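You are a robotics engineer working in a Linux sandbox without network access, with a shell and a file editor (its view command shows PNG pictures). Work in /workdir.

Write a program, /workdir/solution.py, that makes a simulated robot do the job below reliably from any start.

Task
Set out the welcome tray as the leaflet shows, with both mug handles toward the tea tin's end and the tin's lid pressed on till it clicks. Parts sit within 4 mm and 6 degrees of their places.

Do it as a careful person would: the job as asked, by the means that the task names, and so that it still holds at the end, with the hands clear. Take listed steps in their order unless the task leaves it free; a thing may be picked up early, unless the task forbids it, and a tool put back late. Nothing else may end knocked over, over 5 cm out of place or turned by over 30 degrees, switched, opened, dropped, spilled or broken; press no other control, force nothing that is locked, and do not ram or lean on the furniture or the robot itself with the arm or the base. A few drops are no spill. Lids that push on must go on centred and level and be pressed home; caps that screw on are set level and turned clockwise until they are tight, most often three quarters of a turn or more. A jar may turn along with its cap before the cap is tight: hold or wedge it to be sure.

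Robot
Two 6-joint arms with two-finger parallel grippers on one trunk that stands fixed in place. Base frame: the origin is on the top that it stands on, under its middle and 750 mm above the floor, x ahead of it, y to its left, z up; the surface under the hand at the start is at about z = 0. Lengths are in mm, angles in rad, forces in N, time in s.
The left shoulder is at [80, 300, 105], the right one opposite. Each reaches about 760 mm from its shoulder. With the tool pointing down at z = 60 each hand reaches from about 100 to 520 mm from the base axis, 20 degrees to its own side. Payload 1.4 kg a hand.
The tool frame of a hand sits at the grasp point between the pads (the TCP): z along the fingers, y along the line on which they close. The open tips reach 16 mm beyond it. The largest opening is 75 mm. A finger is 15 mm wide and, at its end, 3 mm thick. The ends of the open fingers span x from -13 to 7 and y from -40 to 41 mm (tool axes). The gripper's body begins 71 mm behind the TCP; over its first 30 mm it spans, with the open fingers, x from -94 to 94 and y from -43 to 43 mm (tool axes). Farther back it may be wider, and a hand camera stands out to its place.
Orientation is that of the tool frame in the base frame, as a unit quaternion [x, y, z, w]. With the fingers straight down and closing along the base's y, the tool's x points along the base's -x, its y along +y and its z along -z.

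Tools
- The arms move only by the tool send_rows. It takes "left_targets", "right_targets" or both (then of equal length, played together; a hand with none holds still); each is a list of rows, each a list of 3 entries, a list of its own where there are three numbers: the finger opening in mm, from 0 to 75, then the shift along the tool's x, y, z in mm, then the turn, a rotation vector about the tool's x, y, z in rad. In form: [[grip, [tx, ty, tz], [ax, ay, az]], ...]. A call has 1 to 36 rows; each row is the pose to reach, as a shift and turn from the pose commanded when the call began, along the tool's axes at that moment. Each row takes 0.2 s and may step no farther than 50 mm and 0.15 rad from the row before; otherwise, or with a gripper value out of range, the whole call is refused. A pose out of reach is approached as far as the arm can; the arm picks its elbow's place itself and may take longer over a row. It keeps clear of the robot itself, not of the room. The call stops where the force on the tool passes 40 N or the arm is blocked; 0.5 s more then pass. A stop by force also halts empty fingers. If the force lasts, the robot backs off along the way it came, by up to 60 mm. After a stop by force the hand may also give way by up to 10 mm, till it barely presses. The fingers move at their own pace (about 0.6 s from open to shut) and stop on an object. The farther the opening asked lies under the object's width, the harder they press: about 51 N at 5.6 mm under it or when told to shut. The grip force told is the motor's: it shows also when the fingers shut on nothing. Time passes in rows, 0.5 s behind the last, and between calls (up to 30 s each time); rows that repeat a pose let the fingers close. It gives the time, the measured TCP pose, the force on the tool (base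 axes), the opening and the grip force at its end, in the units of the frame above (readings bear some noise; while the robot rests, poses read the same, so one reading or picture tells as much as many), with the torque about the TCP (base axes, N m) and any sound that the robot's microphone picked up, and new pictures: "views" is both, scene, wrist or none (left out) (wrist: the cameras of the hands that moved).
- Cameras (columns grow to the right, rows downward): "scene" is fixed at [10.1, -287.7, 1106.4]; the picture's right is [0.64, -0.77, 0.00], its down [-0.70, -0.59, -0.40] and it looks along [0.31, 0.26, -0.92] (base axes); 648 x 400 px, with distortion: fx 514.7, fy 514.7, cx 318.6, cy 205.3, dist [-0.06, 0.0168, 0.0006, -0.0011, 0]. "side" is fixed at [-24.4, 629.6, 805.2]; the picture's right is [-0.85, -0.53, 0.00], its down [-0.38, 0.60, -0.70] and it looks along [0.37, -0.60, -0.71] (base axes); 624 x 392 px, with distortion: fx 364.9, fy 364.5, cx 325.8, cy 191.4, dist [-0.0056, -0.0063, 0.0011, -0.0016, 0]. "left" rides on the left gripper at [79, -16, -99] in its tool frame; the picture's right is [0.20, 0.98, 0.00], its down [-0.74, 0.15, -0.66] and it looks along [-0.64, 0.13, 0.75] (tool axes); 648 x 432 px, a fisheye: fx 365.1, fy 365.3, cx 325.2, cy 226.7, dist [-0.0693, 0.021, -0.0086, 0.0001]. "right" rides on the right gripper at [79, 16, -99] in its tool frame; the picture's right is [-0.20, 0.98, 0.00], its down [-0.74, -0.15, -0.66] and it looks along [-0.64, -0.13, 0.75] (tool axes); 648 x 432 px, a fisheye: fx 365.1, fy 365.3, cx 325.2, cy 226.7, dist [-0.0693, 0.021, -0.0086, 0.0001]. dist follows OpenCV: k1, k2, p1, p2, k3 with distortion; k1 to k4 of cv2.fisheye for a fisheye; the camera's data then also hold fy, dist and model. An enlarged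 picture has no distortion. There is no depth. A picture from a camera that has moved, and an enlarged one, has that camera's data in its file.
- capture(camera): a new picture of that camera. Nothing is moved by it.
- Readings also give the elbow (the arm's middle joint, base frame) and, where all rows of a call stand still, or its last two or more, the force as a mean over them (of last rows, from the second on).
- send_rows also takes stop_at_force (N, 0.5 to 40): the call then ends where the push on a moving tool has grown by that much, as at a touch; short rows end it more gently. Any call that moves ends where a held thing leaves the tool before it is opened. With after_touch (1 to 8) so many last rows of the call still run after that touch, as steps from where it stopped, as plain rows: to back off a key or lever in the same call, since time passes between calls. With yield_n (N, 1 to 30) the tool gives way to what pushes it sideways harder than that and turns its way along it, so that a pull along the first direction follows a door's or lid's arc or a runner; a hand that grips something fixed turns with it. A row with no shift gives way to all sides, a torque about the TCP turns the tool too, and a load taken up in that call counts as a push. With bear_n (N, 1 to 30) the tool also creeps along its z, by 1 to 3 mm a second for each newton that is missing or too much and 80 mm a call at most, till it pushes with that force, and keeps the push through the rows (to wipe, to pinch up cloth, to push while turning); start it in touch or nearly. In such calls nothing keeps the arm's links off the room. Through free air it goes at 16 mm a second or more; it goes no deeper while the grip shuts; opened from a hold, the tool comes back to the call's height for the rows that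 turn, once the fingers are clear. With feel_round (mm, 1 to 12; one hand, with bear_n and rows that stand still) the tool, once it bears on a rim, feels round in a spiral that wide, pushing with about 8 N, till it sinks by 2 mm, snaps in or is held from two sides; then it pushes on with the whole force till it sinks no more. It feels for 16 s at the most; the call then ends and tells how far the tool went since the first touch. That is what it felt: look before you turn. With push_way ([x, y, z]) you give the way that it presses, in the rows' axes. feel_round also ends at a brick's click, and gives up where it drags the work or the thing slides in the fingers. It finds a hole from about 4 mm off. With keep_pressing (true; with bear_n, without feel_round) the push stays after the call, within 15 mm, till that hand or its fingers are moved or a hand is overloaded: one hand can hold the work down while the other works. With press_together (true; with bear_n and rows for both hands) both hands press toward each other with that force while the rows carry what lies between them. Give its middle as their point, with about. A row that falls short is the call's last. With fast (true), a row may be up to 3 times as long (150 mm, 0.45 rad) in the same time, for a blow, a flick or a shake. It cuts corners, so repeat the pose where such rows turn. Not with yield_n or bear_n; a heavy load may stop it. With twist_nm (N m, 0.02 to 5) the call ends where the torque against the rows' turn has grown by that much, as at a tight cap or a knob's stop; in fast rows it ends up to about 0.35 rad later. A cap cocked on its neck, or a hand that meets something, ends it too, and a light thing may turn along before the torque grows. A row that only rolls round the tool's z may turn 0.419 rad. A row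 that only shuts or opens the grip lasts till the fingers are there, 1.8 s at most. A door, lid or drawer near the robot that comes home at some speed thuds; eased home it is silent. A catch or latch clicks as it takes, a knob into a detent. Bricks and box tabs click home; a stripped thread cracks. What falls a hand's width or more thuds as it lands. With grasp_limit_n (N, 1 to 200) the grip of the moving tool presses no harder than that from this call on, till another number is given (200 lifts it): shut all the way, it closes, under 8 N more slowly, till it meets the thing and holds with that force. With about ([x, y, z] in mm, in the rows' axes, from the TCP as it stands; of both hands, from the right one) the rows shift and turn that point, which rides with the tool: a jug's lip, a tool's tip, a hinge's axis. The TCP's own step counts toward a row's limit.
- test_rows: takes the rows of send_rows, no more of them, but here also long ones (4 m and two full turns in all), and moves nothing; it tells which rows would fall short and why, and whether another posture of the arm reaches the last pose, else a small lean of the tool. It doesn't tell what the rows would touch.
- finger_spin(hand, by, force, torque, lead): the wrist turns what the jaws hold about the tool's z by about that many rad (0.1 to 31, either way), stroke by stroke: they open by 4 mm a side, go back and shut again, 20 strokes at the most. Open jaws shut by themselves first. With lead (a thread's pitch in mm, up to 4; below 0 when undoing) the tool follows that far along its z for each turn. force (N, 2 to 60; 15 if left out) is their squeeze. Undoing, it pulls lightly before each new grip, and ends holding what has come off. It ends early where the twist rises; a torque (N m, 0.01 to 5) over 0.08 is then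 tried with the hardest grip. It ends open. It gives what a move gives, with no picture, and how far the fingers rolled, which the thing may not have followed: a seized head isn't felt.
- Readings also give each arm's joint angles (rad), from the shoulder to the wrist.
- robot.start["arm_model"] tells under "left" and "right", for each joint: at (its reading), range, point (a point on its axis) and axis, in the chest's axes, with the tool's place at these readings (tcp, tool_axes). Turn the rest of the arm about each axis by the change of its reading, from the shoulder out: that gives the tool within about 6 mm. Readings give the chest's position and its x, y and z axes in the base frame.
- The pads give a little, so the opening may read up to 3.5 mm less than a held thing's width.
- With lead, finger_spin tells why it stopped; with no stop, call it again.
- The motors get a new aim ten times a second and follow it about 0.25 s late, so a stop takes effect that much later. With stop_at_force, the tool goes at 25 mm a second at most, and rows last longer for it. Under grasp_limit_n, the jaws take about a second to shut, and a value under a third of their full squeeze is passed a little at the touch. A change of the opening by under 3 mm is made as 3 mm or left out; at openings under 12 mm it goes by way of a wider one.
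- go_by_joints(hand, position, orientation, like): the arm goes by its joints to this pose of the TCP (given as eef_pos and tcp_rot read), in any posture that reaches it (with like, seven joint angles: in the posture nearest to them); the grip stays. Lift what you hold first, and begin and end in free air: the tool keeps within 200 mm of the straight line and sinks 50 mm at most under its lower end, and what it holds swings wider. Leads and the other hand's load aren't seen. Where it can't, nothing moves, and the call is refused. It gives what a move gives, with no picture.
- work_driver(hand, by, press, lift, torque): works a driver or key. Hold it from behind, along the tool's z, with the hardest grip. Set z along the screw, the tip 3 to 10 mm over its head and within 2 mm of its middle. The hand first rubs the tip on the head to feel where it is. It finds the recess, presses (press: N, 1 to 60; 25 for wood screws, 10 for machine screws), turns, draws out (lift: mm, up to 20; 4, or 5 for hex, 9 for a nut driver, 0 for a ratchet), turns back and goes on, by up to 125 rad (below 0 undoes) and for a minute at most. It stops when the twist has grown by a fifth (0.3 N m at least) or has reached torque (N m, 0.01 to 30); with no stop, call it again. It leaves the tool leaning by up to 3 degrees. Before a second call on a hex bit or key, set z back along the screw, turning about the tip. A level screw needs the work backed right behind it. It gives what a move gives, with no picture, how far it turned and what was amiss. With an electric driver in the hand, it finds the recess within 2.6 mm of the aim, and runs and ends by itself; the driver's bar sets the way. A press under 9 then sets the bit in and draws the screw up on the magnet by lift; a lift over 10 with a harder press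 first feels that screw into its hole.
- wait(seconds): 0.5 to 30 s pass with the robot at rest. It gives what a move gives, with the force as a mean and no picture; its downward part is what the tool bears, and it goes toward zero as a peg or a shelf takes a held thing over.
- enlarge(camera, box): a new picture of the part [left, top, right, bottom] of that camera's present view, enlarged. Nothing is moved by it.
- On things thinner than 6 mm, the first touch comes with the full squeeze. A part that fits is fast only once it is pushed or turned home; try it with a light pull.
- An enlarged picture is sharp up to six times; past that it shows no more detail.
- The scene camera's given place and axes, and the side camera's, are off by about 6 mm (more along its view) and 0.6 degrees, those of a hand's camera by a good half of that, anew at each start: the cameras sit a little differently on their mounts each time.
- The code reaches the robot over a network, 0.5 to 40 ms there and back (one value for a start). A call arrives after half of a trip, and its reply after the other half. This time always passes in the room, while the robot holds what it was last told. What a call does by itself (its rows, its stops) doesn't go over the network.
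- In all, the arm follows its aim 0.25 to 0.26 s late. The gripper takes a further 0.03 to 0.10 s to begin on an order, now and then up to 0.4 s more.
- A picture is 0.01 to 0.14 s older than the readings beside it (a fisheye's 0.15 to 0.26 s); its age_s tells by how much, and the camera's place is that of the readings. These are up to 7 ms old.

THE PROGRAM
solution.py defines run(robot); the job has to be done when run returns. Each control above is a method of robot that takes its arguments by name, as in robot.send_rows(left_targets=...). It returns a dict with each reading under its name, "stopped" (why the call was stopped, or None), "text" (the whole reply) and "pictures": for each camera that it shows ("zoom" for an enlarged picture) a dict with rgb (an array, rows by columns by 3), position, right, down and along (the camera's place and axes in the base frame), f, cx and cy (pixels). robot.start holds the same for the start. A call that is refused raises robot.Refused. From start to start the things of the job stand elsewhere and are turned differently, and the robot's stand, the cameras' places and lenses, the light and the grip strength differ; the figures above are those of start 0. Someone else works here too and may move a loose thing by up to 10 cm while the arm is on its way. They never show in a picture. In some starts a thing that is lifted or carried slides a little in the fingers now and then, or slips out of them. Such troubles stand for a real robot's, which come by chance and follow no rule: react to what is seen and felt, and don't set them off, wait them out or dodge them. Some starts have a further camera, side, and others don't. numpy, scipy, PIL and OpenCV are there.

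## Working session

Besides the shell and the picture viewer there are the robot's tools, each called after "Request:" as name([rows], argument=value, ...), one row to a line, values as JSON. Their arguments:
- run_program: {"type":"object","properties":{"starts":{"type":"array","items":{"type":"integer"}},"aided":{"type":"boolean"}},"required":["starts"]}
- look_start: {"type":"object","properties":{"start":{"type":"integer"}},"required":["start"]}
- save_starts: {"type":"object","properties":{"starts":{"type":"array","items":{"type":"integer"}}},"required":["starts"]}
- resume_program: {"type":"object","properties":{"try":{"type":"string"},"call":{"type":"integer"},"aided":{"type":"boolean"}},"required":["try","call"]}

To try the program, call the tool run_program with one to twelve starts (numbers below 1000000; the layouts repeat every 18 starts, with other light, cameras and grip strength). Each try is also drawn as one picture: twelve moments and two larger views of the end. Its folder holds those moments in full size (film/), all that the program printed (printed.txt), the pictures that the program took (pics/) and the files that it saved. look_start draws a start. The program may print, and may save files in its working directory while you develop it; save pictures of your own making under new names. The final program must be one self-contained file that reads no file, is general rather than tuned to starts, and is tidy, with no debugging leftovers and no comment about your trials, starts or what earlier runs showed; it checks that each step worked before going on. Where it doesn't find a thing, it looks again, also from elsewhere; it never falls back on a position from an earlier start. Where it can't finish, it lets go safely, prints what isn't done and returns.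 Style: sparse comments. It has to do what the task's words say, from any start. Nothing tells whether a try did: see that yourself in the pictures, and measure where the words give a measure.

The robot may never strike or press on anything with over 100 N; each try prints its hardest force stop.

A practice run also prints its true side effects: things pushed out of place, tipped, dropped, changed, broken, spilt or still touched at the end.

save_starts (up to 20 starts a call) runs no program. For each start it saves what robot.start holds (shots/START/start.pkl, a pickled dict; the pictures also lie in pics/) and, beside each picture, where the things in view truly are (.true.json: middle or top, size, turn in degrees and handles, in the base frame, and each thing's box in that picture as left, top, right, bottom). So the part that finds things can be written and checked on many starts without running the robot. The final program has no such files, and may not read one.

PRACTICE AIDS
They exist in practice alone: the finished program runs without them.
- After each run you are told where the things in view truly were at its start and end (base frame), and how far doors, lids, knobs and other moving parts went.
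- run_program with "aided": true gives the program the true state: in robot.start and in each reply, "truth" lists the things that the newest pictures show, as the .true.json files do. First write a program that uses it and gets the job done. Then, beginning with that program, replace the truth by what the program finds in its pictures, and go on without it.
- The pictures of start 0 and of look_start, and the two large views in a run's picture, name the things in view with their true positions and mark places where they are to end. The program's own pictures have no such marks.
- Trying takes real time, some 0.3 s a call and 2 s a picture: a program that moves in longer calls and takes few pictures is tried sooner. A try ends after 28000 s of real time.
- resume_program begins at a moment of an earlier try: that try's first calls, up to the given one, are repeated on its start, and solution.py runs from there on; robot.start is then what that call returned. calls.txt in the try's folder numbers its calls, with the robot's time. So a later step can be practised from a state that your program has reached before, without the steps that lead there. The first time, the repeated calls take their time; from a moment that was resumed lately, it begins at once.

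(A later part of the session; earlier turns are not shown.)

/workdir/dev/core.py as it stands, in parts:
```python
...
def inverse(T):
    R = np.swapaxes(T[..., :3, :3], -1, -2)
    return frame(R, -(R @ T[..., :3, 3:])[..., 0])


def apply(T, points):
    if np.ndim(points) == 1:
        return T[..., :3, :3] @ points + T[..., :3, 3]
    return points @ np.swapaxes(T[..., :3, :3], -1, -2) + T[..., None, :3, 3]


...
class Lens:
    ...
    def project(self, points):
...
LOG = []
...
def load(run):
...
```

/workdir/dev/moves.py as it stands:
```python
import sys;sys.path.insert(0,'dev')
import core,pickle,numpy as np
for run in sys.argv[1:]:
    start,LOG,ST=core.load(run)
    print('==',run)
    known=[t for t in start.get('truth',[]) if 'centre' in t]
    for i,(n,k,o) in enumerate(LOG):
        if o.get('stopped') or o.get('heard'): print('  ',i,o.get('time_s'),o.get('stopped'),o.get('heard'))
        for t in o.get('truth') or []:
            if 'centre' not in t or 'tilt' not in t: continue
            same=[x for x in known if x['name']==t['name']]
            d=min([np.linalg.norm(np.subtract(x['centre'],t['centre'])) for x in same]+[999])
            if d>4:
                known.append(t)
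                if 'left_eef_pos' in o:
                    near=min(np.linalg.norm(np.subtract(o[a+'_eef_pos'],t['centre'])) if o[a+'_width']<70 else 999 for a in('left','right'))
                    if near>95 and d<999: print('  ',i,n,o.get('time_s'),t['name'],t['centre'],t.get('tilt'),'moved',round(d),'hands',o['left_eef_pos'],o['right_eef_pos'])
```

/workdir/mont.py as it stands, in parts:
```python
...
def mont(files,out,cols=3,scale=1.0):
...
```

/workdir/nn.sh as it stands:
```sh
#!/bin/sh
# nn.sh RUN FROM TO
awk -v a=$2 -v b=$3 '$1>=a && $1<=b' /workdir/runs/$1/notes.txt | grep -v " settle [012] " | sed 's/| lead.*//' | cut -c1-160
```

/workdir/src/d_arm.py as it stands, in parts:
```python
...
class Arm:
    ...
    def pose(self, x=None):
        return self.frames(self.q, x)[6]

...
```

Request:
run_program(starts=[2,9,10,11,13,14,15,17], aided=true)

```text
start 2: the program ran to its end; ended at 831 s after 606 calls; force stops 0; side effects: none; picture: runs/016_start2/film.png
truly, at the start (base frame, mm): welcome tray middle [294.0, 36.0, 11.0], turned 107.0 degrees; infuser mug middle [214.0, 333.0, 51.0], turned -162.0 degrees; tea infuser middle [327.0, 344.0, 43.0], turned 93.0 degrees; infuser lid middle [255.0, -377.0, 24.0], turned -87.0 degrees; mineral water bottle middle [410.0, -266.0, 90.0], turned -105.0 degrees; infuser mug middle [208.0, 444.0, 51.0], turned 153.0 degrees; tea infuser middle [321.0, 444.0, 43.0], turned 93.0 degrees; infuser lid middle [405.0, 399.0, 24.0], turned 93.0 degrees; mineral water bottle middle [400.0, -364.0, 90.0], turned 102.0 degrees; tea tin middle [312.0, -258.0, 43.0], turned -84.0 degrees; tin lid middle [225.0, -292.0, 16.0], turned 96.0 degrees; bottle board middle [317.0, -302.0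, 4.0], turned -84.0 degrees; mug board middle [302.0, 393.0, 4.0], turned -87.0 degrees; duster middle [587.0, 435.0, 19.0], its own corners [[545.0, 437.0, 2.0], [530.0, 369.0, 18.0], [527.0, 366.0, 20.0], [618.0, 534.0, 2.0]], 25% lying open; duster middle [569.0, -309.0, 19.0], its own corners [[646.0, -290.0, 2.0], [553.0, -333.0, 2.0], [494.0, -418.0, 2.0], [628.0, -257.0, 5.0]], 29% lying open; tray leaflet middle [567.0, 53.0, 133.0], turned -86.0 degrees
truly, at the end (base frame, mm): welcome tray middle [294.0, 36.0, 11.0], turned 107.0 degrees; infuser mug middle [365.0, -54.0, 53.0], turned 107.0 degrees; tea infuser middle [368.0, -67.0, 75.0], turned 19.0 degrees; infuser lid middle [367.0, -68.0, 119.0], turned -43.0 degrees; mineral water bottle middle [227.0, 77.0, 92.0], turned -43.0 degrees; infuser mug middle [330.0, 62.0, 53.0], turned 107.0 degrees; tea infuser middle [334.0, 49.0, 75.0], turned 5.0 degrees; infuser lid middle [333.0, 49.0, 119.0], turned 35.0 degrees; mineral water bottle middle [262.0, -38.0, 92.0], turned 164.0 degrees; tea tin middle [297.0, 169.0, 45.0], turned -52.0 degrees; tin lid middle [297.0, 169.0, 78.0], turned 159.0 degrees; mug board middle [303.0, 393.0, 4.0], turned -87.0 degrees; bottle board middle [317.0, -302.0, 4.0], turned -84.0 degrees; duster middle [569.0, -309.0, 19.0], its own corners [[646.0, -290.0, 2.0], [553.0, -333.0, 2.0], [494.0, -418.0, 2.0], [628.0, -257.0, 5.0]], 29% lying open; hand brush middle [440.0, -680.0, 69.0], turned 160.0 degrees; duster middle [587.0, 435.0, 19.0], its own corners [[545.0, 437.0, 2.0], [530.0, 369.0, 18.0], [527.0, 366.0, 20.0], [618.0, 534.0, 2.0]], 25% lying open
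the mug is not seen over its place
out of the left arm's reach
out of the left arm's reach
The tray is set out.
cpu 187 calls 606 MB 273

start 9: the program ran to its end; ended at 684 s after 512 calls; force stops 0; side effects: none; picture: runs/016_start9/film.png
truly, at the start (base frame, mm): welcome tray middle [337.0, 63.0, 11.0], turned -86.0 degrees; infuser mug middle [265.0, 325.0, 51.0], turned -165.0 degrees; tea infuser middle [380.0, 329.0, 43.0], turned 90.0 degrees; infuser lid middle [355.0, -325.0, 24.0], turned 90.0 degrees; mineral water bottle middle [465.0, -195.0, 90.0], turned 52.0 degrees; infuser mug middle [266.0, 436.0, 51.0], turned 150.0 degrees; tea infuser middle [379.0, 429.0, 43.0], turned 90.0 degrees; infuser lid middle [460.0, 379.0, 24.0], turned 90.0 degrees; mineral water bottle middle [473.0, -312.0, 90.0], turned 118.0 degrees; tea tin middle [327.0, -179.0, 43.0], turned 8.0 degrees; tin lid middle [265.0, -255.0, 16.0], turned 90.0 degrees; bottle board middle [355.0, -275.0, 4.0], turned -90.0 degrees; mug board middle [357.0, 379.0, 4.0], turned -90.0 degrees; duster middle [619.0, -309.0, 19.0], its own corners [[696.0, -290.0, 2.0], [603.0, -333.0, 2.0], [544.0, -418.0, 2.0], [678.0, -257.0, 5.0]], 29% lying open; hand brush middle [490.0, -680.0, 69.0], turned 160.0 degrees; duster middle [637.0, 435.0, 19.0], its own corners [[595.0, 437.0, 2.0], [580.0, 369.0, 18.0], [577.0, 366.0, 20.0], [668.0, 534.0, 2.0]], 25% lying open
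truly, at the end (base frame, mm): welcome tray middle [337.0, 63.0, 11.0], turned -86.0 degrees; infuser mug middle [296.0, 47.0, 53.0], turned -86.0 degrees; tea infuser middle [295.0, 62.0, 75.0], turned 50.0 degrees; infuser lid middle [289.0, 180.0, 119.0], turned 155.0 degrees; mineral water bottle middle [386.0, 125.0, 92.0], turned 86.0 degrees; infuser mug middle [289.0, 166.0, 53.0], turned -85.0 degrees; tea infuser middle [288.0, 181.0, 75.0], turned 50.0 degrees; infuser lid middle [295.0, 63.0, 119.0], turned 35.0 degrees; mineral water bottle middle [394.0, 5.0, 92.0], turned 167.0 degrees; tea tin middle [304.0, -66.0, 45.0], turned 27.0 degrees; tin lid middle [304.0, -66.0, 78.0], turned 138.0 degrees; bottle board middle [355.0, -275.0, 4.0], turned -90.0 degrees; mug board middle [357.0, 379.0, 4.0], turned -90.0 degrees; hand brush middle [490.0, -680.0, 69.0], turned 160.0 degrees; duster middle [619.0, -309.0, 19.0], its own corners [[696.0, -290.0, 2.0], [603.0, -333.0, 2.0], [544.0, -418.0, 2.0], [678.0, -257.0, 5.0]], 29% lying open
The tray is set out.
cpu 160 calls 512 MB 274

start 10: the program ran to its end; ended at 787 s after 564 calls; force stops 0; side effects: none; picture: runs/016_start10/film.png
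truly, at the start (base frame, mm): welcome tray middle [322.0, 45.0, 11.0], turned -94.0 degrees; infuser mug middle [211.0, 357.0, 51.0], turned -164.0 degrees; tea infuser middle [325.0, 363.0, 43.0], turned 91.0 degrees; infuser lid middle [335.0, -367.0, 24.0], turned -101.0 degrees; mineral water bottle middle [386.0, -199.0, 90.0], turned -1.0 degrees; infuser mug middle [211.0, 469.0, 51.0], turned 151.0 degrees; tea infuser middle [324.0, 463.0, 43.0], turned 91.0 degrees; infuser lid middle [406.0, 414.0, 24.0], turned 91.0 degrees; mineral water bottle middle [420.0, -313.0, 90.0], turned -137.0 degrees; tea tin middle [313.0, -188.0, 43.0], turned -90.0 degrees; tin lid middle [220.0, -215.0, 16.0], turned 136.0 degrees; bottle board middle [305.0, -275.0, 4.0], turned -90.0 degrees; mug board middle [303.0, 412.0, 4.0], turned -89.0 degrees; duster middle [587.0, 435.0, 19.0], its own corners [[545.0, 437.0, 2.0], [530.0, 369.0, 18.0], [527.0, 366.0, 20.0], [618.0, 534.0, 2.0]], 25% lying open; duster middle [569.0, -309.0, 19.0], its own corners [[646.0, -290.0, 2.0], [553.0, -333.0, 2.0], [494.0, -418.0, 2.0], [628.0, -257.0, 5.0]], 29% lying open; tray leaflet middle [561.0, 42.0, 133.0], turned -88.0 degrees
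truly, at the end (base frame, mm): welcome tray middle [322.0, 45.0, 11.0], turned -94.0 degrees; infuser mug middle [279.0, 34.0, 53.0], turned -94.0 degrees; tea infuser middle [279.0, 51.0, 75.0], turned 27.0 degrees; infuser lid middle [289.0, 169.0, 119.0], turned -13.0 degrees; mineral water bottle middle [378.0, 100.0, 92.0], turned 40.0 degrees; infuser mug middle [288.0, 153.0, 53.0], turned -93.0 degrees; tea infuser middle [290.0, 169.0, 75.0], turned 28.0 degrees; infuser lid middle [280.0, 51.0, 119.0], turned 27.0 degrees; mineral water bottle middle [370.0, -20.0, 92.0], turned -95.0 degrees; tea tin middle [270.0, -77.0, 45.0], turned -64.0 degrees; tin lid middle [270.0, -77.0, 78.0], turned 72.0 degrees; mug board middle [303.0, 413.0, 4.0], turned -89.0 degrees; bottle board middle [305.0, -275.0, 4.0], turned -90.0 degrees; duster middle [569.0, -309.0, 19.0], its own corners [[646.0, -290.0, 2.0], [553.0, -333.0, 2.0], [494.0, -418.0, 2.0], [628.0, -257.0, 5.0]], 29% lying open; hand brush middle [440.0, -680.0, 69.0], turned 160.0 degrees; duster middle [587.0, 435.0, 19.0], its own corners [[545.0, 437.0, 2.0], [530.0, 369.0, 18.0], [527.0, 366.0, 20.0], [618.0, 534.0, 2.0]], 25% lying open
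stopped in row 11 (left hand): the held thing left the tool; the commanded pose is now the measured one
The tray is set out.
cpu 178 calls 564 MB 275

start 11: the program ran to its end; ended at 314 s after 195 calls; force stops 0; side effects: none; picture: runs/016_start11/film.png
truly, at the start (base frame, mm): welcome tray middle [270.0, -95.0, 11.0], turned -90.0 degrees; infuser mug middle [208.0, 187.0, 51.0], turned -168.0 degrees; tea infuser middle [322.0, 184.0, 43.0], turned 87.0 degrees; infuser lid middle [224.0, -328.0, 24.0], turned 154.0 degrees; mineral water bottle middle [416.0, -476.0, 90.0], turned 173.0 degrees; infuser mug middle [216.0, 298.0, 51.0], turned 147.0 degrees; tea infuser middle [328.0, 284.0, 43.0], turned 87.0 degrees; infuser lid middle [406.0, 229.0, 24.0], turned 87.0 degrees; mineral water bottle middle [316.0, -482.0, 90.0], turned -137.0 degrees; tea tin middle [323.0, -359.0, 43.0], turned 95.0 degrees; tin lid middle [218.0, -487.0, 16.0], turned -74.0 degrees; mug board middle [303.0, 235.0, 4.0], turned -93.0 degrees; bottle board middle [305.0, -425.0, 4.0], turned -90.0 degrees; duster middle [587.0, 285.0, 19.0], its own corners [[545.0, 287.0, 2.0], [530.0, 219.0, 18.0], [527.0, 216.0, 20.0], [618.0, 384.0, 2.0]], 25% lying open; tray leaflet middle [554.0, -147.0, 133.0], turned -90.0 degrees; duster middle [569.0, -459.0, 19.0], its own corners [[646.0, -440.0, 2.0], [553.0, -483.0, 2.0], [494.0, -568.0, 2.0], [628.0, -407.0, 5.0]], 29% lying open
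truly, at the end (base frame, mm): welcome tray middle [270.0, -95.0, 11.0], turned -90.0 degrees; infuser mug middle [208.0, 187.0, 51.0], turned -168.0 degrees; tea infuser middle [322.0, 184.0, 43.0], turned 87.0 degrees; infuser lid middle [224.0, -328.0, 24.0], turned 154.0 degrees; mineral water bottle middle [322.0, -156.0, 92.0], turned -128.0 degrees; infuser mug middle [216.0, 298.0, 51.0], turned 147.0 degrees; tea infuser middle [328.0, 284.0, 43.0], turned 87.0 degrees; infuser lid middle [406.0, 229.0, 24.0], turned 87.0 degrees; mineral water bottle middle [321.0, -36.0, 92.0], turned -47.0 degrees; tea tin middle [227.0, -221.0, 45.0], turned 111.0 degrees; tin lid middle [218.0, -487.0, 16.0], turned -74.0 degrees; mug board middle [303.0, 235.0, 4.0], turned -93.0 degrees; bottle board middle [305.0, -425.0, 4.0], turned -90.0 degrees; tray leaflet middle [554.0, -147.0, 133.0], turned -90.0 degrees; duster middle [587.0, 285.0, 19.0], its own corners [[545.0, 287.0, 2.0], [530.0, 219.0, 18.0], [527.0, 216.0, 20.0], [618.0, 384.0, 2.0]], 25% lying open; duster middle [569.0, -459.0, 19.0], its own corners [[646.0, -440.0, 2.0], [553.0, -483.0, 2.0], [494.0, -568.0, 2.0], [628.0, -407.0, 5.0]], 29% lying open
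no grip reaches the tin lid and its place
no grip reaches the tin lid and its place
no grip reaches the tin lid and its place
no grip reaches the tin lid and its place
no grip reaches the tin lid and its place
no grip reaches the tin lid and its place
no grip reaches the tin lid and its place
the tin lid does not get to its place
Not in place: tin lid, infuser lid, infuser lid, mug, mug, infuser, infuser
cpu 124 calls 195 MB 279

start 13: the program ran to its end; ended at 708 s after 508 calls; force stops 0; side effects: none; picture: runs/016_start13/film.png
truly, at the start (base frame, mm): welcome tray middle [281.0, 104.0, 11.0], turned 74.0 degrees; infuser mug middle [207.0, 379.0, 51.0], turned -167.0 degrees; tea infuser middle [321.0, 379.0, 43.0], turned 88.0 degrees; infuser lid middle [257.0, -319.0, 24.0], turned -57.0 degrees; mineral water bottle middle [402.0, -168.0, 90.0], turned -45.0 degrees; infuser mug middle [212.0, 490.0, 51.0], turned 148.0 degrees; tea infuser middle [324.0, 479.0, 43.0], turned 88.0 degrees; infuser lid middle [404.0, 427.0, 24.0], turned 88.0 degrees; mineral water bottle middle [416.0, -285.0, 90.0], turned -67.0 degrees; tea tin middle [305.0, -180.0, 43.0], turned -90.0 degrees; tin lid middle [215.0, -205.0, 16.0], turned 90.0 degrees; bottle board middle [305.0, -225.0, 4.0], turned -90.0 degrees; mug board middle [301.0, 430.0, 4.0], turned -92.0 degrees; tray leaflet middle [572.0, 127.0, 133.0], turned -88.0 degrees; duster middle [569.0, -259.0, 19.0], its own corners [[646.0, -240.0, 2.0], [553.0, -283.0, 2.0], [494.0, -368.0, 2.0], [628.0, -207.0, 5.0]], 29% lying open; duster middle [587.0, 485.0, 19.0], its own corners [[545.0, 487.0, 2.0], [530.0, 419.0, 18.0], [527.0, 416.0, 20.0], [618.0, 584.0, 2.0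]], 25% lying open
truly, at the end (base frame, mm): welcome tray middle [281.0, 104.0, 11.0], turned 74.0 degrees; infuser mug middle [292.0, -9.0, 53.0], turned 74.0 degrees; tea infuser middle [286.0, -23.0, 75.0], turned 42.0 degrees; infuser lid middle [285.0, -24.0, 119.0], turned 2.0 degrees; mineral water bottle middle [249.0, 177.0, 92.0], turned 15.0 degrees; infuser mug middle [324.0, 107.0, 53.0], turned 74.0 degrees; tea infuser middle [320.0, 93.0, 75.0], turned 27.0 degrees; infuser lid middle [319.0, 94.0, 119.0], turned 28.0 degrees; mineral water bottle middle [214.0, 59.0, 92.0], turned 7.0 degrees; tea tin middle [356.0, 211.0, 45.0], turned -61.0 degrees; tin lid middle [356.0, 211.0, 78.0], turned 165.0 degrees; bottle board middle [305.0, -225.0, 4.0], turned -90.0 degrees; mug board middle [301.0, 430.0, 4.0], turned -92.0 degrees; hand brush middle [440.0, -630.0, 69.0], turned 160.0 degrees; duster middle [569.0, -259.0, 19.0], its own corners [[646.0, -240.0, 2.0], [553.0, -283.0, 2.0], [494.0, -368.0, 2.0], [628.0, -207.0, 5.0]], 29% lying open; tray leaflet middle [572.0, 127.0, 133.0], turned -88.0 degrees
The tray is set out.
cpu 164 calls 508 MB 275

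start 14: the program ran to its end; ended at 743 s after 529 calls; force stops 0; side effects: none; picture: runs/016_start14/film.png
truly, at the start (base frame, mm): welcome tray middle [342.0, -59.0, 11.0], turned -84.0 degrees; infuser mug middle [258.0, 241.0, 51.0], turned -168.0 degrees; tea infuser middle [373.0, 239.0, 43.0], turned 87.0 degrees; infuser lid middle [382.0, -445.0, 24.0], turned 173.0 degrees; mineral water bottle middle [450.0, -326.0, 90.0], turned 77.0 degrees; infuser mug middle [265.0, 352.0, 51.0], turned 147.0 degrees; tea infuser middle [378.0, 339.0, 43.0], turned 87.0 degrees; infuser lid middle [456.0, 285.0, 24.0], turned 87.0 degrees; mineral water bottle middle [483.0, -464.0, 90.0], turned 44.0 degrees; tea tin middle [370.0, -283.0, 41.0], turned -171.0 degrees; tin lid middle [276.0, -395.0, 16.0], turned 144.0 degrees; mug board middle [353.0, 290.0, 4.0], turned -93.0 degrees; bottle board middle [363.0, -396.0, 4.0], turned -94.0 degrees; duster middle [637.0, 335.0, 19.0], its own corners [[595.0, 337.0, 2.0], [580.0, 269.0, 18.0], [577.0, 266.0, 20.0], [668.0, 434.0, 2.0]], 25% lying open; hand brush middle [490.0, -780.0, 69.0], turned 160.0 degrees; tray leaflet middle [631.0, -31.0, 133.0], turned -90.0 degrees
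truly, at the end (base frame, mm): welcome tray middle [342.0, -59.0, 11.0], turned -84.0 degrees; infuser mug middle [302.0, -78.0, 53.0], turned -84.0 degrees; tea infuser middle [300.0, -61.0, 75.0], turned 49.0 degrees; infuser lid middle [287.0, 55.0, 119.0], turned -106.0 degrees; mineral water bottle middle [387.0, 6.0, 92.0], turned 130.0 degrees; infuser mug middle [289.0, 41.0, 53.0], turned -84.0 degrees; tea infuser middle [287.0, 56.0, 75.0], turned 33.0 degrees; infuser lid middle [299.0, -60.0, 119.0], turned 33.0 degrees; mineral water bottle middle [399.0, -114.0, 92.0], turned 96.0 degrees; tea tin middle [313.0, -188.0, 45.0], turned -164.0 degrees; tin lid middle [313.0, -188.0, 78.0], turned 151.0 degrees; mug board middle [353.0, 290.0, 4.0], turned -93.0 degrees; bottle board middle [363.0, -396.0, 4.0], turned -94.0 degrees
The tray is set out.
cpu 194 calls 529 MB 274

start 15: the program ran to its end; ended at 801 s after 598 calls; force stops 0; side effects: none; picture: runs/016_start15/film.png
truly, at the start (base frame, mm): welcome tray middle [320.0, 5.0, 11.0], turned -90.0 degrees; infuser mug middle [263.0, 281.0, 51.0], turned -165.0 degrees; tea infuser middle [377.0, 285.0, 43.0], turned 90.0 degrees; infuser lid middle [350.0, -314.0, 24.0], turned -17.0 degrees; mineral water bottle middle [453.0, -279.0, 90.0], turned -90.0 degrees; infuser mug middle [264.0, 392.0, 51.0], turned 150.0 degrees; tea infuser middle [377.0, 385.0, 43.0], turned 90.0 degrees; infuser lid middle [458.0, 335.0, 24.0], turned 90.0 degrees; mineral water bottle middle [461.0, -501.0, 40.0], turned 180.0 degrees; tea tin middle [317.0, -234.0, 43.0], turned 93.0 degrees; tin lid middle [378.0, -414.0, 16.0], turned 7.0 degrees; mug board middle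 [355.0, 335.0, 4.0], turned -90.0 degrees; bottle board middle [355.0, -324.0, 4.0], turned -90.0 degrees; duster middle [619.0, -359.0, 19.0], its own corners [[696.0, -340.0, 2.0], [603.0, -383.0, 2.0], [544.0, -468.0, 2.0], [678.0, -307.0, 5.0]], 29% lying open; duster middle [637.0, 385.0, 19.0], its own corners [[595.0, 387.0, 2.0], [580.0, 319.0, 18.0], [577.0, 316.0, 20.0], [668.0, 484.0, 2.0]], 25% lying open; tray leaflet middle [615.0, 5.0, 133.0], turned -90.0 degrees
truly, at the end (base frame, mm): welcome tray middle [320.0, 5.0, 11.0], turned -90.0 degrees; infuser mug middle [278.0, -10.0, 53.0], turned -89.0 degrees; tea infuser middle [280.0, 4.0, 75.0], turned 45.0 degrees; infuser lid middle [280.0, 3.0, 119.0], turned 44.0 degrees; mineral water bottle middle [373.0, 65.0, 92.0], turned -45.0 degrees; infuser mug middle [277.0, 110.0, 53.0], turned -90.0 degrees; tea infuser middle [278.0, 128.0, 75.0], turned 45.0 degrees; infuser lid middle [278.0, 129.0, 119.0], turned 60.0 degrees; mineral water bottle middle [371.0, -56.0, 92.0], turned -79.0 degrees; tea tin middle [278.0, -120.0, 45.0], turned 107.0 degrees; tin lid middle [278.0, -120.0, 78.0], turned 66.0 degrees; bottle board middle [355.0, -324.0, 4.0], turned -90.0 degrees; mug board middle [355.0, 335.0, 4.0], turned -90.0 degrees; duster middle [619.0, -359.0, 19.0], its own corners [[696.0, -340.0, 2.0], [603.0, -383.0, 2.0], [544.0, -468.0, 2.0], [678.0, -307.0, 5.0]], 29% lying open
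The tray is set out.
cpu 185 calls 598 MB 277

start 17: the program ran to its end; ended at 715 s after 516 calls; force stops 0; side effects: none; picture: runs/016_start17/film.png
truly, at the start (base frame, mm): welcome tray middle [320.0, 55.0, 11.0], turned -90.0 degrees; infuser mug middle [263.0, 331.0, 51.0], turned -165.0 degrees; tea infuser middle [377.0, 335.0, 43.0], turned 90.0 degrees; infuser lid middle [270.0, -230.0, 24.0], turned -156.0 degrees; mineral water bottle middle [453.0, -229.0, 90.0], turned -90.0 degrees; infuser mug middle [264.0, 442.0, 51.0], turned 150.0 degrees; tea infuser middle [377.0, 435.0, 43.0], turned 90.0 degrees; infuser lid middle [458.0, 385.0, 24.0], turned 90.0 degrees; mineral water bottle middle [476.0, -451.0, 40.0], turned 133.0 degrees; tea tin middle [380.0, -285.0, 43.0], turned -16.0 degrees; tin lid middle [261.0, -380.0, 14.0], turned 127.0 degrees; mug board middle [355.0, 385.0, 4.0], turned -90.0 degrees; bottle board middle [355.0, -274.0, 4.0], turned -90.0 degrees; hand brush middle [490.0, -680.0, 69.0], turned 160.0 degrees; duster middle [637.0, 435.0, 19.0], its own corners [[595.0, 437.0, 2.0], [580.0, 369.0, 18.0], [577.0, 366.0, 20.0], [668.0, 534.0, 2.0]], 25% lying open; duster middle [619.0, -309.0, 19.0], its own corners [[696.0, -290.0, 2.0], [603.0, -333.0, 2.0], [544.0, -418.0, 2.0], [678.0, -257.0, 5.0]], 29% lying open
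truly, at the end (base frame, mm): welcome tray middle [320.0, 55.0, 11.0], turned -90.0 degrees; infuser mug middle [278.0, 40.0, 53.0], turned -89.0 degrees; tea infuser middle [279.0, 56.0, 75.0], turned 45.0 degrees; infuser lid middle [279.0, 56.0, 119.0], turned -109.0 degrees; mineral water bottle middle [371.0, 114.0, 92.0], turned -45.0 degrees; infuser mug middle [279.0, 161.0, 53.0], turned -89.0 degrees; tea infuser middle [279.0, 178.0, 75.0], turned 46.0 degrees; infuser lid middle [278.0, 178.0, 119.0], turned 46.0 degrees; mineral water bottle middle [372.0, -5.0, 92.0], turned -144.0 degrees; tea tin middle [279.0, -70.0, 45.0], turned 29.0 degrees; tin lid middle [279.0, -70.0, 78.0], turned -131.0 degrees; bottle board middle [355.0, -274.0, 4.0], turned -90.0 degrees; mug board middle [355.0, 385.0, 4.0], turned -90.0 degrees; hand brush middle [490.0, -680.0, 69.0], turned 160.0 degrees; duster middle [619.0, -309.0, 19.0], its own corners [[696.0, -290.0, 2.0], [603.0, -333.0, 2.0], [544.0, -418.0, 2.0], [678.0, -257.0, 5.0]], 29% lying open
The tray is set out.
cpu 173 calls 516 MB 276
```

```bash
cd /workdir; ./nn.sh 016_start11 0 60 | head -70; echo ...; ./nn.sh 016_start11 165 200 | tail -22; python3 dev/moves.py 016_start2 016_start9 016_start10 016_start11 016_start13 016_start14 016_start15 016_start17 2>&1 | cut -c1-200 | head -50
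```

```text
5 found tray 0.73 False [73. 37. 36. 37. 35.]
15 found board 0.77 False [76. 77. 49. 48. 35.]
35 found board 0.6 False [60. 60. 38. 38. 33. 30. 24. 24.]
45 found leaflet 0.93 False [93. 67. 45.]
45 found bottle 0.58 False [58. 54. 40.]
45 found bottle 0.54 False [58. 54. 40.]
45 found tin 0.61 False [61.]
45 found tin lid 0.71 False [69. 71. 69. 67.]
45 found infuser lid 0.63 False [63. 58. 36. 58. 58.]
45 found infuser lid 0.58 False [63. 58. 36. 58. 58.]
45 found mug 0.62 False [62. 54. 47.]
45 found mug 0.54 False [62. 54. 47.]
45 found infuser 0.61 False [61. 52. 51.]
45 found infuser 0.52 False [61. 52. 51.]
45 survey tray true [270.0, -95.0, 11.0] 0 err [-11.4   2.7   2. ] 0.2
45 survey leaflet true [554.0, -147.0, 133.0] 0 err [-31.9   2.7   4.3] 59.4
45 survey board true [303.0, 235.0, 4.0] 0 err [-12.2   3.    0.8] 0.1
45 survey board true [305.0, -425.0, 4.0] 0 err [-10.3   3.3   0.8] 0.0
45 survey bottle true [416.0, -476.0, 90.0] 0 err [-9.9  2.5  0.3] 0.2
45 survey bottle true [316.0, -482.0, 90.0] 0 err [-10.2   2.9   0.5] 0.1
45 survey tin true [323.0, -359.0, 43.0] 0 err [-10.2   2.7   0.3] 0.2
45 survey tin lid true [218.0, -487.0, 16.0] 0 err [-9.8  1.6 -4.5] 15.5
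45 survey infuser lid true [224.0, -328.0, 24.0] 0 err [-10.1   2.5  -0.2] 0.0
45 survey infuser lid true [406.0, 229.0, 24.0] 0 err [-12.2   2.7  -0.3] 0.0
45 survey mug true [208.0, 187.0, 51.0] 0 err [-12.3   1.7   0.1] -0.3
45 survey mug true [216.0, 298.0, 51.0] 0 err [-12.3   1.5   0.8] -0.4
45 survey infuser true [322.0, 184.0, 43.0] 0 err [-11.5   2.3   0.2] 0.0
45 survey infuser true [328.0, 284.0, 43.0] 0 err [-12.3   2.6   0.2] 0.4
45 plan bottle -0.5 right direct [-37.2  -5.9  99.6  57.8   1.6  10.2] 2
50 follow bottle 0.47 171 2
50 follow bottle 0.54 138 2
50 follow tin 0.57 81 2
50 follow tin lid 0.0 0 2
50 UNSEEN tin lid true [218.0, -487.0, 16.0] 0 err [-9.7  1.6 -4.6] 15.5
50 follow infuser lid 0.64 59 2
53 follow bottle 0.6 130 1
53 approach bottle true [316.0, -482.0, 90.0] 0 err [-10.    2.2  -0.2] 0.0 
57 follow bottle 0.57 149 1
57 approach bottle true [316.0, -482.0, 90.0] 0 err [-10.    2.2  -0.2] 0.0 
58 width bottle 26.6
...
180 released tin true [227.0, -221.0, 45.0] 0 err [-10.4   2.4   1.1] 0.4 | miss [-0.4 -0.3  0.6] 0.4 0.0 | host [-11.6   2.1   2.3] 0.2 
180 plan tin lid 35.5 right direct [-42.5 -16.2 143.2  29.4  22.3  46.5] 4
185 follow tin lid 0.26 74 2
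185 GONE tin lid MISSING
185 follow infuser lid 0.73 47 2
193 found tin lid 0.79 False [61.  9. 79. 71. 51. 45. 33. 36. 42. 46.]
193 located tin lid true [218.0, -487.0, 16.0] 0 err [-9.7  2.3 -3.2] 177.1
193 plan tin lid inf left direct [ -79.6  107.6   13.8  211.2   -1.6 -179.4] 0
193 TROUBLE no grip reaches the tin lid and its place
193 plan tin lid inf left direct [ -79.6  107.6   13.8  211.2   -1.6 -179.4] 0
193 TROUBLE no grip reaches the tin lid and its place
193 plan tin lid inf left direct [ -79.6  107.6   13.8  211.2   -1.6 -179.4] 0
193 TROUBLE no grip reaches the tin lid and its place
193 plan tin lid inf left direct [ -79.6  107.6   13.8  211.2   -1.6 -179.4] 0
193 TROUBLE no grip reaches the tin lid and its place
193 plan tin lid inf left direct [ -79.6  107.6   13.8  211.2   -1.6 -179.4] 0
193 TROUBLE no grip reaches the tin lid and its place
193 plan tin lid inf left direct [ -79.6  107.6   13.8  211.2   -1.6 -179.4] 0
193 TROUBLE no grip reaches the tin lid and its place
193 plan tin lid inf left direct [ -79.6  107.6   13.8  211.2   -1.6 -179.4] 0
193 TROUBLE no grip reaches the tin lid and its place
193 TROUBLE the tin lid does not get to its place
== 016_start2
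   218 353.0 None snap
== 016_start9
   65 send_rows 151.4 mineral water bottle [387.0, 128.0, 126.0] 1 moved 332 hands [269.5, 223.3, 166.4] [381.4, 127.2, 221.0]
   70 send_rows 155.0 mineral water bottle [386.0, 127.0, 105.0] 1 moved 21 hands [269.5, 223.3, 166.3] [382.4, 127.0, 201.1]
   82 send_rows 166.0 mineral water bottle [386.0, 125.0, 92.0] 0 moved 13 hands [269.2, 223.3, 165.9] [381.5, 125.3, 188.0]
   229 329.3 None snap
== 016_start10
   237 347.0 None snap
   260 380.1 stopped in row 11 (left hand): the held thing left the tool; the commanded pose is now the measured one None
   260 send_rows 380.1 infuser mug [218.0, 255.0, 34.0] 69 moved 104 hands [255.1, 293.7, 133.6] [122.9, -110.4, 149.2]
== 016_start11
== 016_start13
   222 353.6 None snap
== 016_start14
   219 323.1 None snap
   320 send_rows 470.9 tea infuser [284.0, 240.0, 43.0] 0 moved 89 hands [358.0, 245.3, 112.1] [231.2, -148.3, 148.8]
== 016_start15
   65 send_rows 152.7 mineral water bottle [375.0, 65.0, 125.0] 0 moved 354 hands [237.4, 185.9, 159.3] [365.8, 68.9, 219.9]
   71 send_rows 157.5 mineral water bottle [373.0, 64.0, 107.0] 0 moved 18 hands [237.3, 185.9, 159.2] [363.9, 68.0, 203.2]
   77 send_rows 162.9 mineral water bottle [372.0, 65.0, 92.0] 0 moved 15 hands [237.3, 185.9, 159.1] [362.9, 67.4, 188.3]
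   221 333.7 None snap
== 016_start17
   230 355.2 None snap
```

```bash
cd /workdir && for s in 2 9 10 13 14 15 17; do echo == $s; grep -E "TROUBLE|GONE|UNSEEN|press|STOP|located|review|route" runs/016_start$s/notes.txt | sed 's/| lead.*//; s/| host.*//' | cut -c1-150; done | head -150
```

```text
== 2
171 route left 6 [10.9 16.8]
189 route left 6 [60.  34.5]
207 presser 3.8 left 6.0 [  0.  126.1 118.  -62.    9.1  -2.6]
219 STOP/SOUND None snap
219 press 21 [-0.  -0.  -3.6]
282 TROUBLE the mug is not seen over its place
287 TROUBLE out of the left arm's reach
291 route left 9 [60. 60.]
507 GONE infuser lid MISSING
515 located infuser lid true [309.0, -336.0, 24.0] 0 err [ 6.8 -5.9 -1. ] 0.2
604 review bottle true [227.0, 77.0, 92.0] 0 err [ 6.6 -6.9  0.7] 0.6 | miss [ 0.6 -2.9  0.1] 0.6 0.0 
604 review bottle true [262.0, -38.0, 92.0] 0 err [ 6.8 -5.4  0.6] 0.5 | miss [ 0.4 -1.  -0. ] 0.2 0.0 
604 review tin true [297.0, 169.0, 45.0] 0 err [ 5.1 -5.3  0.4] 0.6 | miss [-2.   1.7  0.6] 0.1 0.0 
604 review mug true [365.0, -54.0, 53.0] 0 err [ 6.7 -4.9 -0.3] -0.7 | miss [ 0.4 -1.   0.4] 0.1 0.6 
604 review mug true [330.0, 62.0, 53.0] 0 err [ 6.  -5.6 -0.4] -0.4 | miss [-0.2 -0.4  0.4] 0.1 0.4 
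604 review infuser true [368.0, -67.0, 75.0] 0 err [ 6.8 -5.5 -0.5] 0.7 | miss [-1.3  0.1 -0. ] 0.1 0.0 
604 review infuser true [334.0, 49.0, 75.0] 0 err [ 5.8 -6.9 -0.8] 0.3 | miss [-0.7 -0.4 -0.4] 0.2 0.0 
604 review infuser lid true [367.0, -68.0, 119.0] 0 err [ 7.3 -5.6 -0.6] 0.6 | miss [-1.  -1.2  0.1] 0.1 0.0 
604 review infuser lid true [333.0, 49.0, 119.0] 0 err [ 6.7 -5.4 -0.7] 0.5 | miss [-0.3  1.3  0.4] 0.1 0.0 
== 9
220 presser 4.4 right 6.0 [  0.  160.5 122.4 -29.5  19.4  -8.5]
230 STOP/SOUND None snap
230 press 21 [-2.1 -0.1 -3.6]
252 UNSEEN infuser true [380.0, 329.0, 43.0] 0 err [-1.9  2.9 -0.4] 0.2
478 route right 6 [60. 60.]
510 review bottle true [386.0, 125.0, 92.0] 0 err [-0.8  3.8  0.8] 0.6 | miss [ 0.5 -0.6  0.9] 0.1 0.0 
510 review bottle true [394.0, 5.0, 92.0] 0 err [-1.6  3.7 -0.2] 0.8 | miss [-0.4 -0.2  0.1] 0.4 0.0 
510 review tin true [304.0, -66.0, 45.0] 0 err [-2.3  3.5  0.8] 0.8 | miss [-0.9 -1.5  0.3] 0.9 0.0 
510 review mug true [296.0, 47.0, 53.0] 0 err [-1.2  2.4  0.6] 0.1 | miss [-0.9  0.9  0.3] 0.4 0.3 
510 review mug true [289.0, 166.0, 53.0] 0 err [-1.   3.   0.7] -0.1 | miss [0.  0.9 0.2] 0.3 1.1 
510 review infuser true [295.0, 62.0, 75.0] 0 err [-0.1  1.9 -0.5] 1.1 | miss [ 1.4 -0.3 -1. ] 1.2 0.0 
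510 review infuser true [288.0, 181.0, 75.0] 0 err [-1.1  3.3  0.4] 0.8 | miss [-0.2  0.5 -0.2] 0.1 0.0 
510 review infuser lid true [295.0, 63.0, 119.0] 0 err [-0.8  3.1  0.4] 0.3 | miss [-0.5  1.9  0.8] 0.8 0.0 
510 review infuser lid true [289.0, 180.0, 119.0] 0 err [-1.2  2.8  0.4] 0.6 | miss [ 0.4 -1.8  0.3] 0.2 0.0 
== 10
50 UNSEEN infuser lid true [335.0, -367.0, 24.0] 0 err [ 0.1 -2.  -0. ] 0.2
65 UNSEEN infuser lid true [335.0, -367.0, 24.0] 0 err [ 0.1 -2.  -0. ] 0.2
227 presser 4.0 right 6.0 [  0.  143.4 117.6 -65.9 -10.6   4.1]
238 STOP/SOUND None snap
238 press 26 [-0.9  0.6 -3. ]
261 STOP/SOUND stopped in row 11 (left hand): the held thing left the tool; the commanded pose is now the measured one None
261 TROUBLE stopped in row 11 (left hand): the held thing left the tool; the commanded pose is now the measured one
270 located mug true [218.0, 255.0, 34.0] 69 err [-3.  -4.3  1.2] 0.3
331 route left 6 [60. 60.]
374 UNSEEN infuser lid true [406.0, 414.0, 24.0] 0 err [-4.1 -2.7 -0.6] 0.1
562 review bottle true [378.0, 100.0, 92.0] 0 err [-2.  -1.2 -0.1] 0.7 | miss [-0.4 -0.3 -0.1] 0.3 0.0 
562 review bottle true [370.0, -20.0, 92.0] 0 err [-3.7 -2.4 -0.4] 0.2 | miss [-1.2 -1.4 -0.4] 0.4 0.0 
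562 review tin true [270.0, -77.0, 45.0] 0 err [-2.5 -2.9  0.4] 1.0 | miss [-2.  -1.4 -0.5] 0.9 0.0 
562 review mug true [279.0, 34.0, 53.0] 0 err [-1.9 -3.7  1.3] 0.0 | miss [ 0.  -0.6  0.8] 0.4 0.1 
562 review mug true [288.0, 153.0, 53.0] 0 err [-2.7 -3.1  1.1] 0.7 | miss [-0.6 -0.6  0.6] 0.2 1.6 
562 review infuser true [279.0, 51.0, 75.0] 0 err [-2.1 -4.2  0.9] 0.5 | miss [-1.3  1.1 -0.3] 0.6 0.0 
562 review infuser true [290.0, 169.0, 75.0] 0 err [-3.1 -2.9  0.4] 0.8 | miss [-0.1  0.6 -0.6] 0.6 0.0 
562 review infuser lid true [280.0, 51.0, 119.0] 0 err [-1.9 -3.3  0.9] 0.4 | miss [0.7 0.7 0.4] 0.2 0.0 
562 review infuser lid true [289.0, 169.0, 119.0] 0 err [-1.6 -3.   0.3] 0.6 | miss [ 0.  -0.1  0.3] 0.5 0.0 
== 13
31 route right 6 [60. 60.]
135 route left 8 [60.  28.9]
212 presser 3.8 left 11.999999999999972 [  0.  142.7 121.8 -31.5  -9.1   0.4]
223 STOP/SOUND None snap
223 press 26 [-0.1  0.8 -5.3]
286 route left 9 [60. 60.]
506 review bottle true [249.0, 177.0, 92.0] 0 err [2.8 2.7 0.6] 0.1 | miss [ 0.8  0.3 -0. ] 0.2 0.0 
506 review bottle true [214.0, 59.0, 92.0] 0 err [4.7 2.6 1. ] 0.3 | miss [ 0.1 -2.3  0.2] 0.1 0.0 
506 review tin true [356.0, 211.0, 45.0] 0 err [2.2 4.8 0.8] 0.4 | miss [-0.8 -0.8  0.7] 0.1 0.0 
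506 review mug true [292.0, -9.0, 53.0] 0 err [4.9 4.9 0.4] -0.2 | miss [-0.   0.9  0.5] 0.1 0.5 
506 review mug true [324.0, 107.0, 53.0] 0 err [ 4.7  4.6 -0.2] -0.3 | miss [-0.8  0.9  0.1] 0.2 0.5 
506 review infuser true [286.0, -23.0, 75.0] 0 err [5.3 4.1 0. ] 0.5 | miss [-1.4  0.5 -0.1] 0.4 0.0 
506 review infuser true [320.0, 93.0, 75.0] 0 err [ 4.1  4.1 -0.6] 0.4 | miss [-0.4  0.2 -0.4] 0.6 0.0 
506 review infuser lid true [285.0, -24.0, 119.0] 0 err [ 5.6  3.5 -0.2] 0.4 | miss [-0.9 -1.4  0.1] 0.1 0.0 
506 review infuser lid true [319.0, 94.0, 119.0] 0 err [ 4.3  3.7 -0.3] 0.0 | miss [-0.7  0.6  0.5] 0.3 0.0 
== 14
50 UNSEEN tin lid true [276.0, -395.0, 16.0] 0 err [ 1.9 -8.5  0.1] 0.0
135 UNSEEN tin lid true [276.0, -395.0, 16.0] 0 err [ 2.1 -8.7 -0.4] 0.8
210 presser 3.6 right 11.999999999999972 [  0.  127.8 130.1  36.    4.5  -1.5]
220 STOP/SOUND None snap
220 press 21 [-0.6 -0.6 -2.3]
227 UNSEEN infuser true [378.0, 339.0, 43.0] 0 err [ 1.5 -8.9  0. ] 0.3
242 GONE infuser MISSING
276 located infuser true [378.0, 339.0, 43.0] 0 err [ 1.9 -8.5 -1.9] 0.1
325 GONE infuser MISSING
333 located infuser true [284.0, 240.0, 43.0] 0 err [ 1.6 -8.3 -0.8] 0.2
498 route right 15 [60. 60.]
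527 review bottle true [387.0, 6.0, 92.0] 0 err [ 3.  -7.7  0.6] 0.6 | miss [-0.1  1.   0.5] 0.2 0.0 
527 review bottle true [399.0, -114.0, 92.0] 0 err [ 3.3 -7.5 -0.3] 0.4 | miss [-0.1  0.3 -0.3] 0.2 0.0 
527 review tin true [313.0, -188.0, 45.0] 0 err [ 0.7 -8.4  1.2] 0.5 | miss [-1.8 -0.1  0.4] 0.0 0.0 
527 review mug true [302.0, -78.0, 53.0] 0 err [ 1.5 -8.3  1.1] 0.1 | miss [-0.4  0.5  0.7] 0.2 0.1 
527 review mug true [289.0, 41.0, 53.0] 0 err [ 1.5 -8.5  0.9] 0.7 | miss [-1.3 -0.1  0.4] 0.3 0.7 
527 review infuser true [300.0, -61.0, 75.0] 0 err [ 1.3 -8.7  0.1] 0.3 | miss [-1.2  1.8 -0.8] 0.1 0.0 
527 review infuser true [287.0, 56.0, 75.0] 0 err [ 1.8 -8.5  0.2] 0.1 | miss [-0.3 -0.  -0.6] 0.6 0.0 
527 review infuser lid true [299.0, -60.0, 119.0] 0 err [ 1.7 -8.6  0.8] 0.2 | miss [-0.7  1.   0.8] 0.2 0.0 
527 review infuser lid true [287.0, 55.0, 119.0] 0 err [ 2.5 -7.8  0.5] 0.4 | miss [ 0.6 -0.5  0.6] 0.3 0.0 
== 15
50 UNSEEN tin true [317.0, -234.0, 43.0] 0 err [11.1 -1.6  0. ] 0.2
211 presser 3.5 right 6.0 [  0.  131.8 123.9 -15.2  12.7  -4.1]
222 STOP/SOUND None snap
222 press 21 [-0.9 -0.8 -3.7]
548 review bottle true [373.0, 65.0, 92.0] 0 err [13.  -1.9 -0.1] 0.8 | miss [-0.4 -0.7  0.2] 0.2 0.0 
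548 review bottle true [371.0, -56.0, 92.0] 0 err [12.1 -1.2 -0.1] 0.8 | miss [-2.6 -0.9  0.1] 0.2 0.0 
548 review tin true [278.0, -121.0, 45.0] 0 err [13.2 -3.2  4.1] 2.7 | miss [-0.6 -3.1  3.3] 2.1 0.0 
548 review mug true [278.0, -10.0, 53.0] 0 err [12.9 -1.   0.9] -1.1 | miss [-0.6 -0.5  0.6] 0.2 0.3 
548 review mug true [277.0, 110.0, 53.0] 0 err [14.  -0.6  0.6] -0.5 | miss [-1.1 -0.1  0.4] 0.3 0.1 
548 review infuser true [280.0, 4.0, 75.0] 0 err [13.1 -1.1  0.3] 0.2 | miss [ 2.3 -1.2 -0.4] 0.5 0.0 
548 review infuser true [278.0, 128.0, 75.0] 0 err [14.8 -0.9  0. ] 0.6 | miss [ 0.7  2.2 -0.4] 0.0 0.0 
548 review infuser lid true [280.0, 3.0, 119.0] 0 err [13.8 -1.3  0.2] 0.3 | miss [ 0.4 -1.5  0.2] 0.2 0.0 
548 review infuser lid true [278.0, 129.0, 119.0] 0 err [14.4 -0.6  0.1] 0.7 | miss [-0.7  1.1  0.2] 0.2 0.0 
596 review bottle true [373.0, 65.0, 92.0] 0 err [13.1 -1.8  0.1] 0.8 | miss [-0.1 -0.8  0.4] 0.3 0.0 
596 review bottle true [371.0, -56.0, 92.0] 0 err [11.9 -1.5  0.1] 0.6 | miss [-2.5 -1.   0.3] 0.1 0.0 
596 review tin true [278.0, -120.0, 45.0] 0 err [12.6 -2.1  0.9] 0.5 | miss [ 0.2 -1.2  0. ] 0.1 0.0 
596 review mug true [278.0, -10.0, 53.0] 0 err [12.8 -1.2  0.9] -0.9 | miss [-0.6 -0.5  0.6] 0.3 0.5 
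596 review mug true [277.0, 110.0, 53.0] 0 err [13.9 -0.7  0.7] -0.7 | miss [-1.1 -0.   0.4] 0.3 0.4 
596 review infuser true [280.0, 4.0, 75.0] 0 err [13.1 -1.3  0. ] 0.7 | miss [ 2.5 -1.5 -0.7] 0.9 0.0 
596 review infuser true [278.0, 128.0, 75.0] 0 err [14.4 -1.3  0.5] 0.5 | miss [ 0.6  2.1 -0.2] 0.2 0.0 
596 review infuser lid true [280.0, 3.0, 119.0] 0 err [14.  -1.4  0.4] 0.3 | miss [ 0.9 -1.6  0.6] 0.6 0.0 
596 review infuser lid true [278.0, 129.0, 119.0] 0 err [14.5 -0.8  0.2] 0.5 | miss [-0.3  1.1  0.1] 0.4 0.0 
== 17
65 UNSEEN tin lid true [261.0, -380.0, 14.0] 15 err [ 3.2  1.9 -3. ] -7.7
221 presser 4.2 right 6.0 [  0.  150.7 118.9 -56.5 -31.    7.7]
231 STOP/SOUND None snap
231 press 21 [-1.8  0.9 -2.7]
274 route left 8 [60.  31.7]
339 UNSEEN infuser lid true [458.0, 385.0, 24.0] 0 err [ 7.3 -1.4 -1. ] 0.0
339 route left 6 [10.1 60. ]
514 review bottle true [371.0, 114.0, 92.0] 0 err [ 6.6  0.4 -0.1] 0.9 | miss [-0.9  0.  -0.1] 0.3 0.0 
514 review bottle true [372.0, -5.0, 92.0] 0 err [ 5.3 -0.9  0.3] 1.1 | miss [-0.9  0.5  0.2] 0.7 0.0 
514 review tin true [279.0, -70.0, 45.0] 0 err [4.2 0.2 1.1] 0.9 | miss [-0.1  0.2  0. ] 0.4 0.0 
514 review mug true [278.0, 40.0, 53.0] 0 err [ 5.4 -0.3  1.1] -0.8 | miss [-0.5 -0.1  0.6] 0.1 0.4 
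514 review mug true [279.0, 161.0, 53.0] 0 err [ 5.5 -0.5  1.1] -0.4 | miss [-0.1  0.5  0.6] 0.2 0.8 
514 review infuser true [279.0, 56.0, 75.0] 0 err [ 6.  -0.8  0.4] 0.3 | miss [ 1.4  0.2 -0.5] 0.8 0.0 
514 review infuser true [279.0, 178.0, 75.0] 0 err [ 5.6 -0.7  0.6] 0.7 | miss [ 0.2  2.3 -0.5] 0.9 0.0 
514 review infuser lid true [279.0, 56.0, 119.0] 0 err [ 5.6 -0.4  0.7] 0.3 | miss [-0.3  0.2  0.3] 0.4 0.0 
514 review infuser lid true [278.0, 178.0, 119.0] 0 err [ 6.1 -0.1  0.6] 0.5 | miss [-0.8  0.5  0.4] 0.4 0.0 
```

```bash
cd /workdir && cat dev/t24.py; cat dev/t10.py | head -40; python3 - <<'E'
import sys; sys.path.insert(0,'dev')
from core import *
start,log,states=load('016_start11')
print([(i,n,k.get('camera')) for i,(n,k,o) in enumerate(log) if n in('capture','enlarge') and (i<50 or i>178)])
print(sorted(states)[-12:])
E
```

```text
from t10 import *
run,kind=sys.argv[1:3]
start,L,ST=load(run);ims=[]
for c in map(int,sys.argv[3].split(',')):
    core.LOG[:]=L[:c]
    for _,_,o in L[:c]: core._truth(o)
    for sig in eval(sys.argv[4]):
        j,V=pickle.loads(ST[c])
        if V[0].camera.kind=='scene' and c-1 in ST:
            V=[View(list(L[v.index][2]['pictures'].values())[0],next(a for a in j.arms if a.name==v.camera.kind).camera,{a:(a.q,a.width) for a in j.arms}) for v in pickle.loads(ST[c-1])[1]]+V
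        ts=[t for t in j.things if t.kind==kind];t=ts[int(sys.argv[5]) if len(sys.argv)>5 else 0];t.known=True
        t.loosen(doubt(*sig));f=Fit(t,V,j.known());f.commit()
        print(c,sig,round(f.quality,2),round(f.support),[round(Fit(t,[v],j.known()).quality,2) for v in V],*core._err(t))
        for v in V:
            p=v.project(apply(inverse(v.pose()),t.middle()));im=draw(v,[t],3);x,y=(np.clip(p,60,v.size-60)*3).astype(int);ims.append(im[y-180:y+180,x-180:x+180])
mont(ims,'v/a.png',6,.8)
import core,pickle,json,time,sys
from core import *
sys.path.insert(0,'.');from mont import mont
np.set_printoptions(precision=1,suppress=True,linewidth=200)
class R: pass
def draw(v,things,scale=1):
    im=cv2.resize(v.rgb[...,::-1],None,fx=scale,fy=scale,interpolation=cv2.INTER_CUBIC)
    for t in things:
        s=Sight(v,t,things)
        if not len(s.rows): continue
        for u,g in zip(s.pixels,s.match(1)[1]): cv2.circle(im,tuple(np.round(((u+.5)*scale-.5)*16).astype(int)),8,(0,255,0) if g>.3 else (255,0,255),-1,cv2.LINE_AA,4)
    return im
if __name__=='__main__':
  ims=[]
  for s in range(0,36):
    r=R();r.start=pickle.load(open(f'shots/{s}/start.pkl','rb'));j=Job(r);t0=time.time()
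    v=j.view(r.start['pictures']['scene'],j.scene)
    T={t['name']:t for t in json.load(open(f'shots/{s}/pics/000_scene.true.json'))['things']}
    a=j.find([j.tray],[v],(180,-260,470,260));t1=time.time();b=j.find([j.leaflet],[v],(450,-260,700,260));t2=time.time()
    L=T.get('tray leaflet')
    q=[round(Fit(x,[v],j.known()).quality,2) for x in (j.tray,j.leaflet)]
    jq=[round(Fit(a_.jaws,[j.view(r.start['pictures'][a_.name],a_.camera)],[]).quality,2) for a_ in j.arms]
    print(s,a,j.tray.middle()-T['welcome tray']['centre'],round(heading(j.tray.pose())/DEG-T['welcome tray']['yaw'],1),b,L and j.leaflet.middle()-L['centre'],round(lean(j.leaflet.pose())/DEG),q,jq,round(t1-t0,1),round(t2-t1,1))
    ims.append(draw(v,j.known()))
  mont(ims[:9],'v/a.png',3,1)
[(4, 'enlarge', 'scene'), (7, 'capture', 'left'), (10, 'capture', 'left'), (13, 'capture', 'left'), (14, 'enlarge', 'scene'), (17, 'capture', 'left'), (20, 'capture', 'left'), (23, 'capture', 'left'), (27, 'capture', 'right'), (30, 'capture', 'right'), (33, 'capture', 'right'), (34, 'enlarge', 'scene'), (37, 'capture', 'right'), (40, 'capture', 'right'), (43, 'capture', 'right'), (48, 'capture', 'right'), (49, 'enlarge', 'scene'), (179, 'capture', 'right'), (183, 'capture', 'right'), (184, 'enlarge', 'scene'), (187, 'capture', 'right'), (188, 'enlarge', 'scene'), (191, 'capture', 'right'), (192, 'enlarge', 'scene')]
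[155, 156, 160, 166, 174, 180, 184, 185, 188, 189, 192, 193]
```

```bash
cd /workdir && cat > dev/t28.py <<'E'
from t10 import *
# crops round a point: RUN x y z calls
run=sys.argv[1];P=np.array(eval(sys.argv[2]),float);start,L,ST=load(run);ims=[]
for c in map(int,sys.argv[3].split(',')):
    core.LOG[:]=L[:c];j,V=pickle.loads(ST[c])
    for v in V:
        p=v.project(apply(inverse(v.pose()),P));x,y=(np.clip(p,60,v.size-60)*3).astype(int)
        ims.append(cv2.resize(v.rgb[...,::-1],None,fx=3,fy=3,interpolation=cv2.INTER_CUBIC)[y-180:y+180,x-180:x+180])
mont(ims,'v/a.png',5,.8)
E
python3 dev/t28.py 016_start11 "(208,-485,15)" 35,38,41,44,184,185,188,189,192,193
```

```text
(no output)
```

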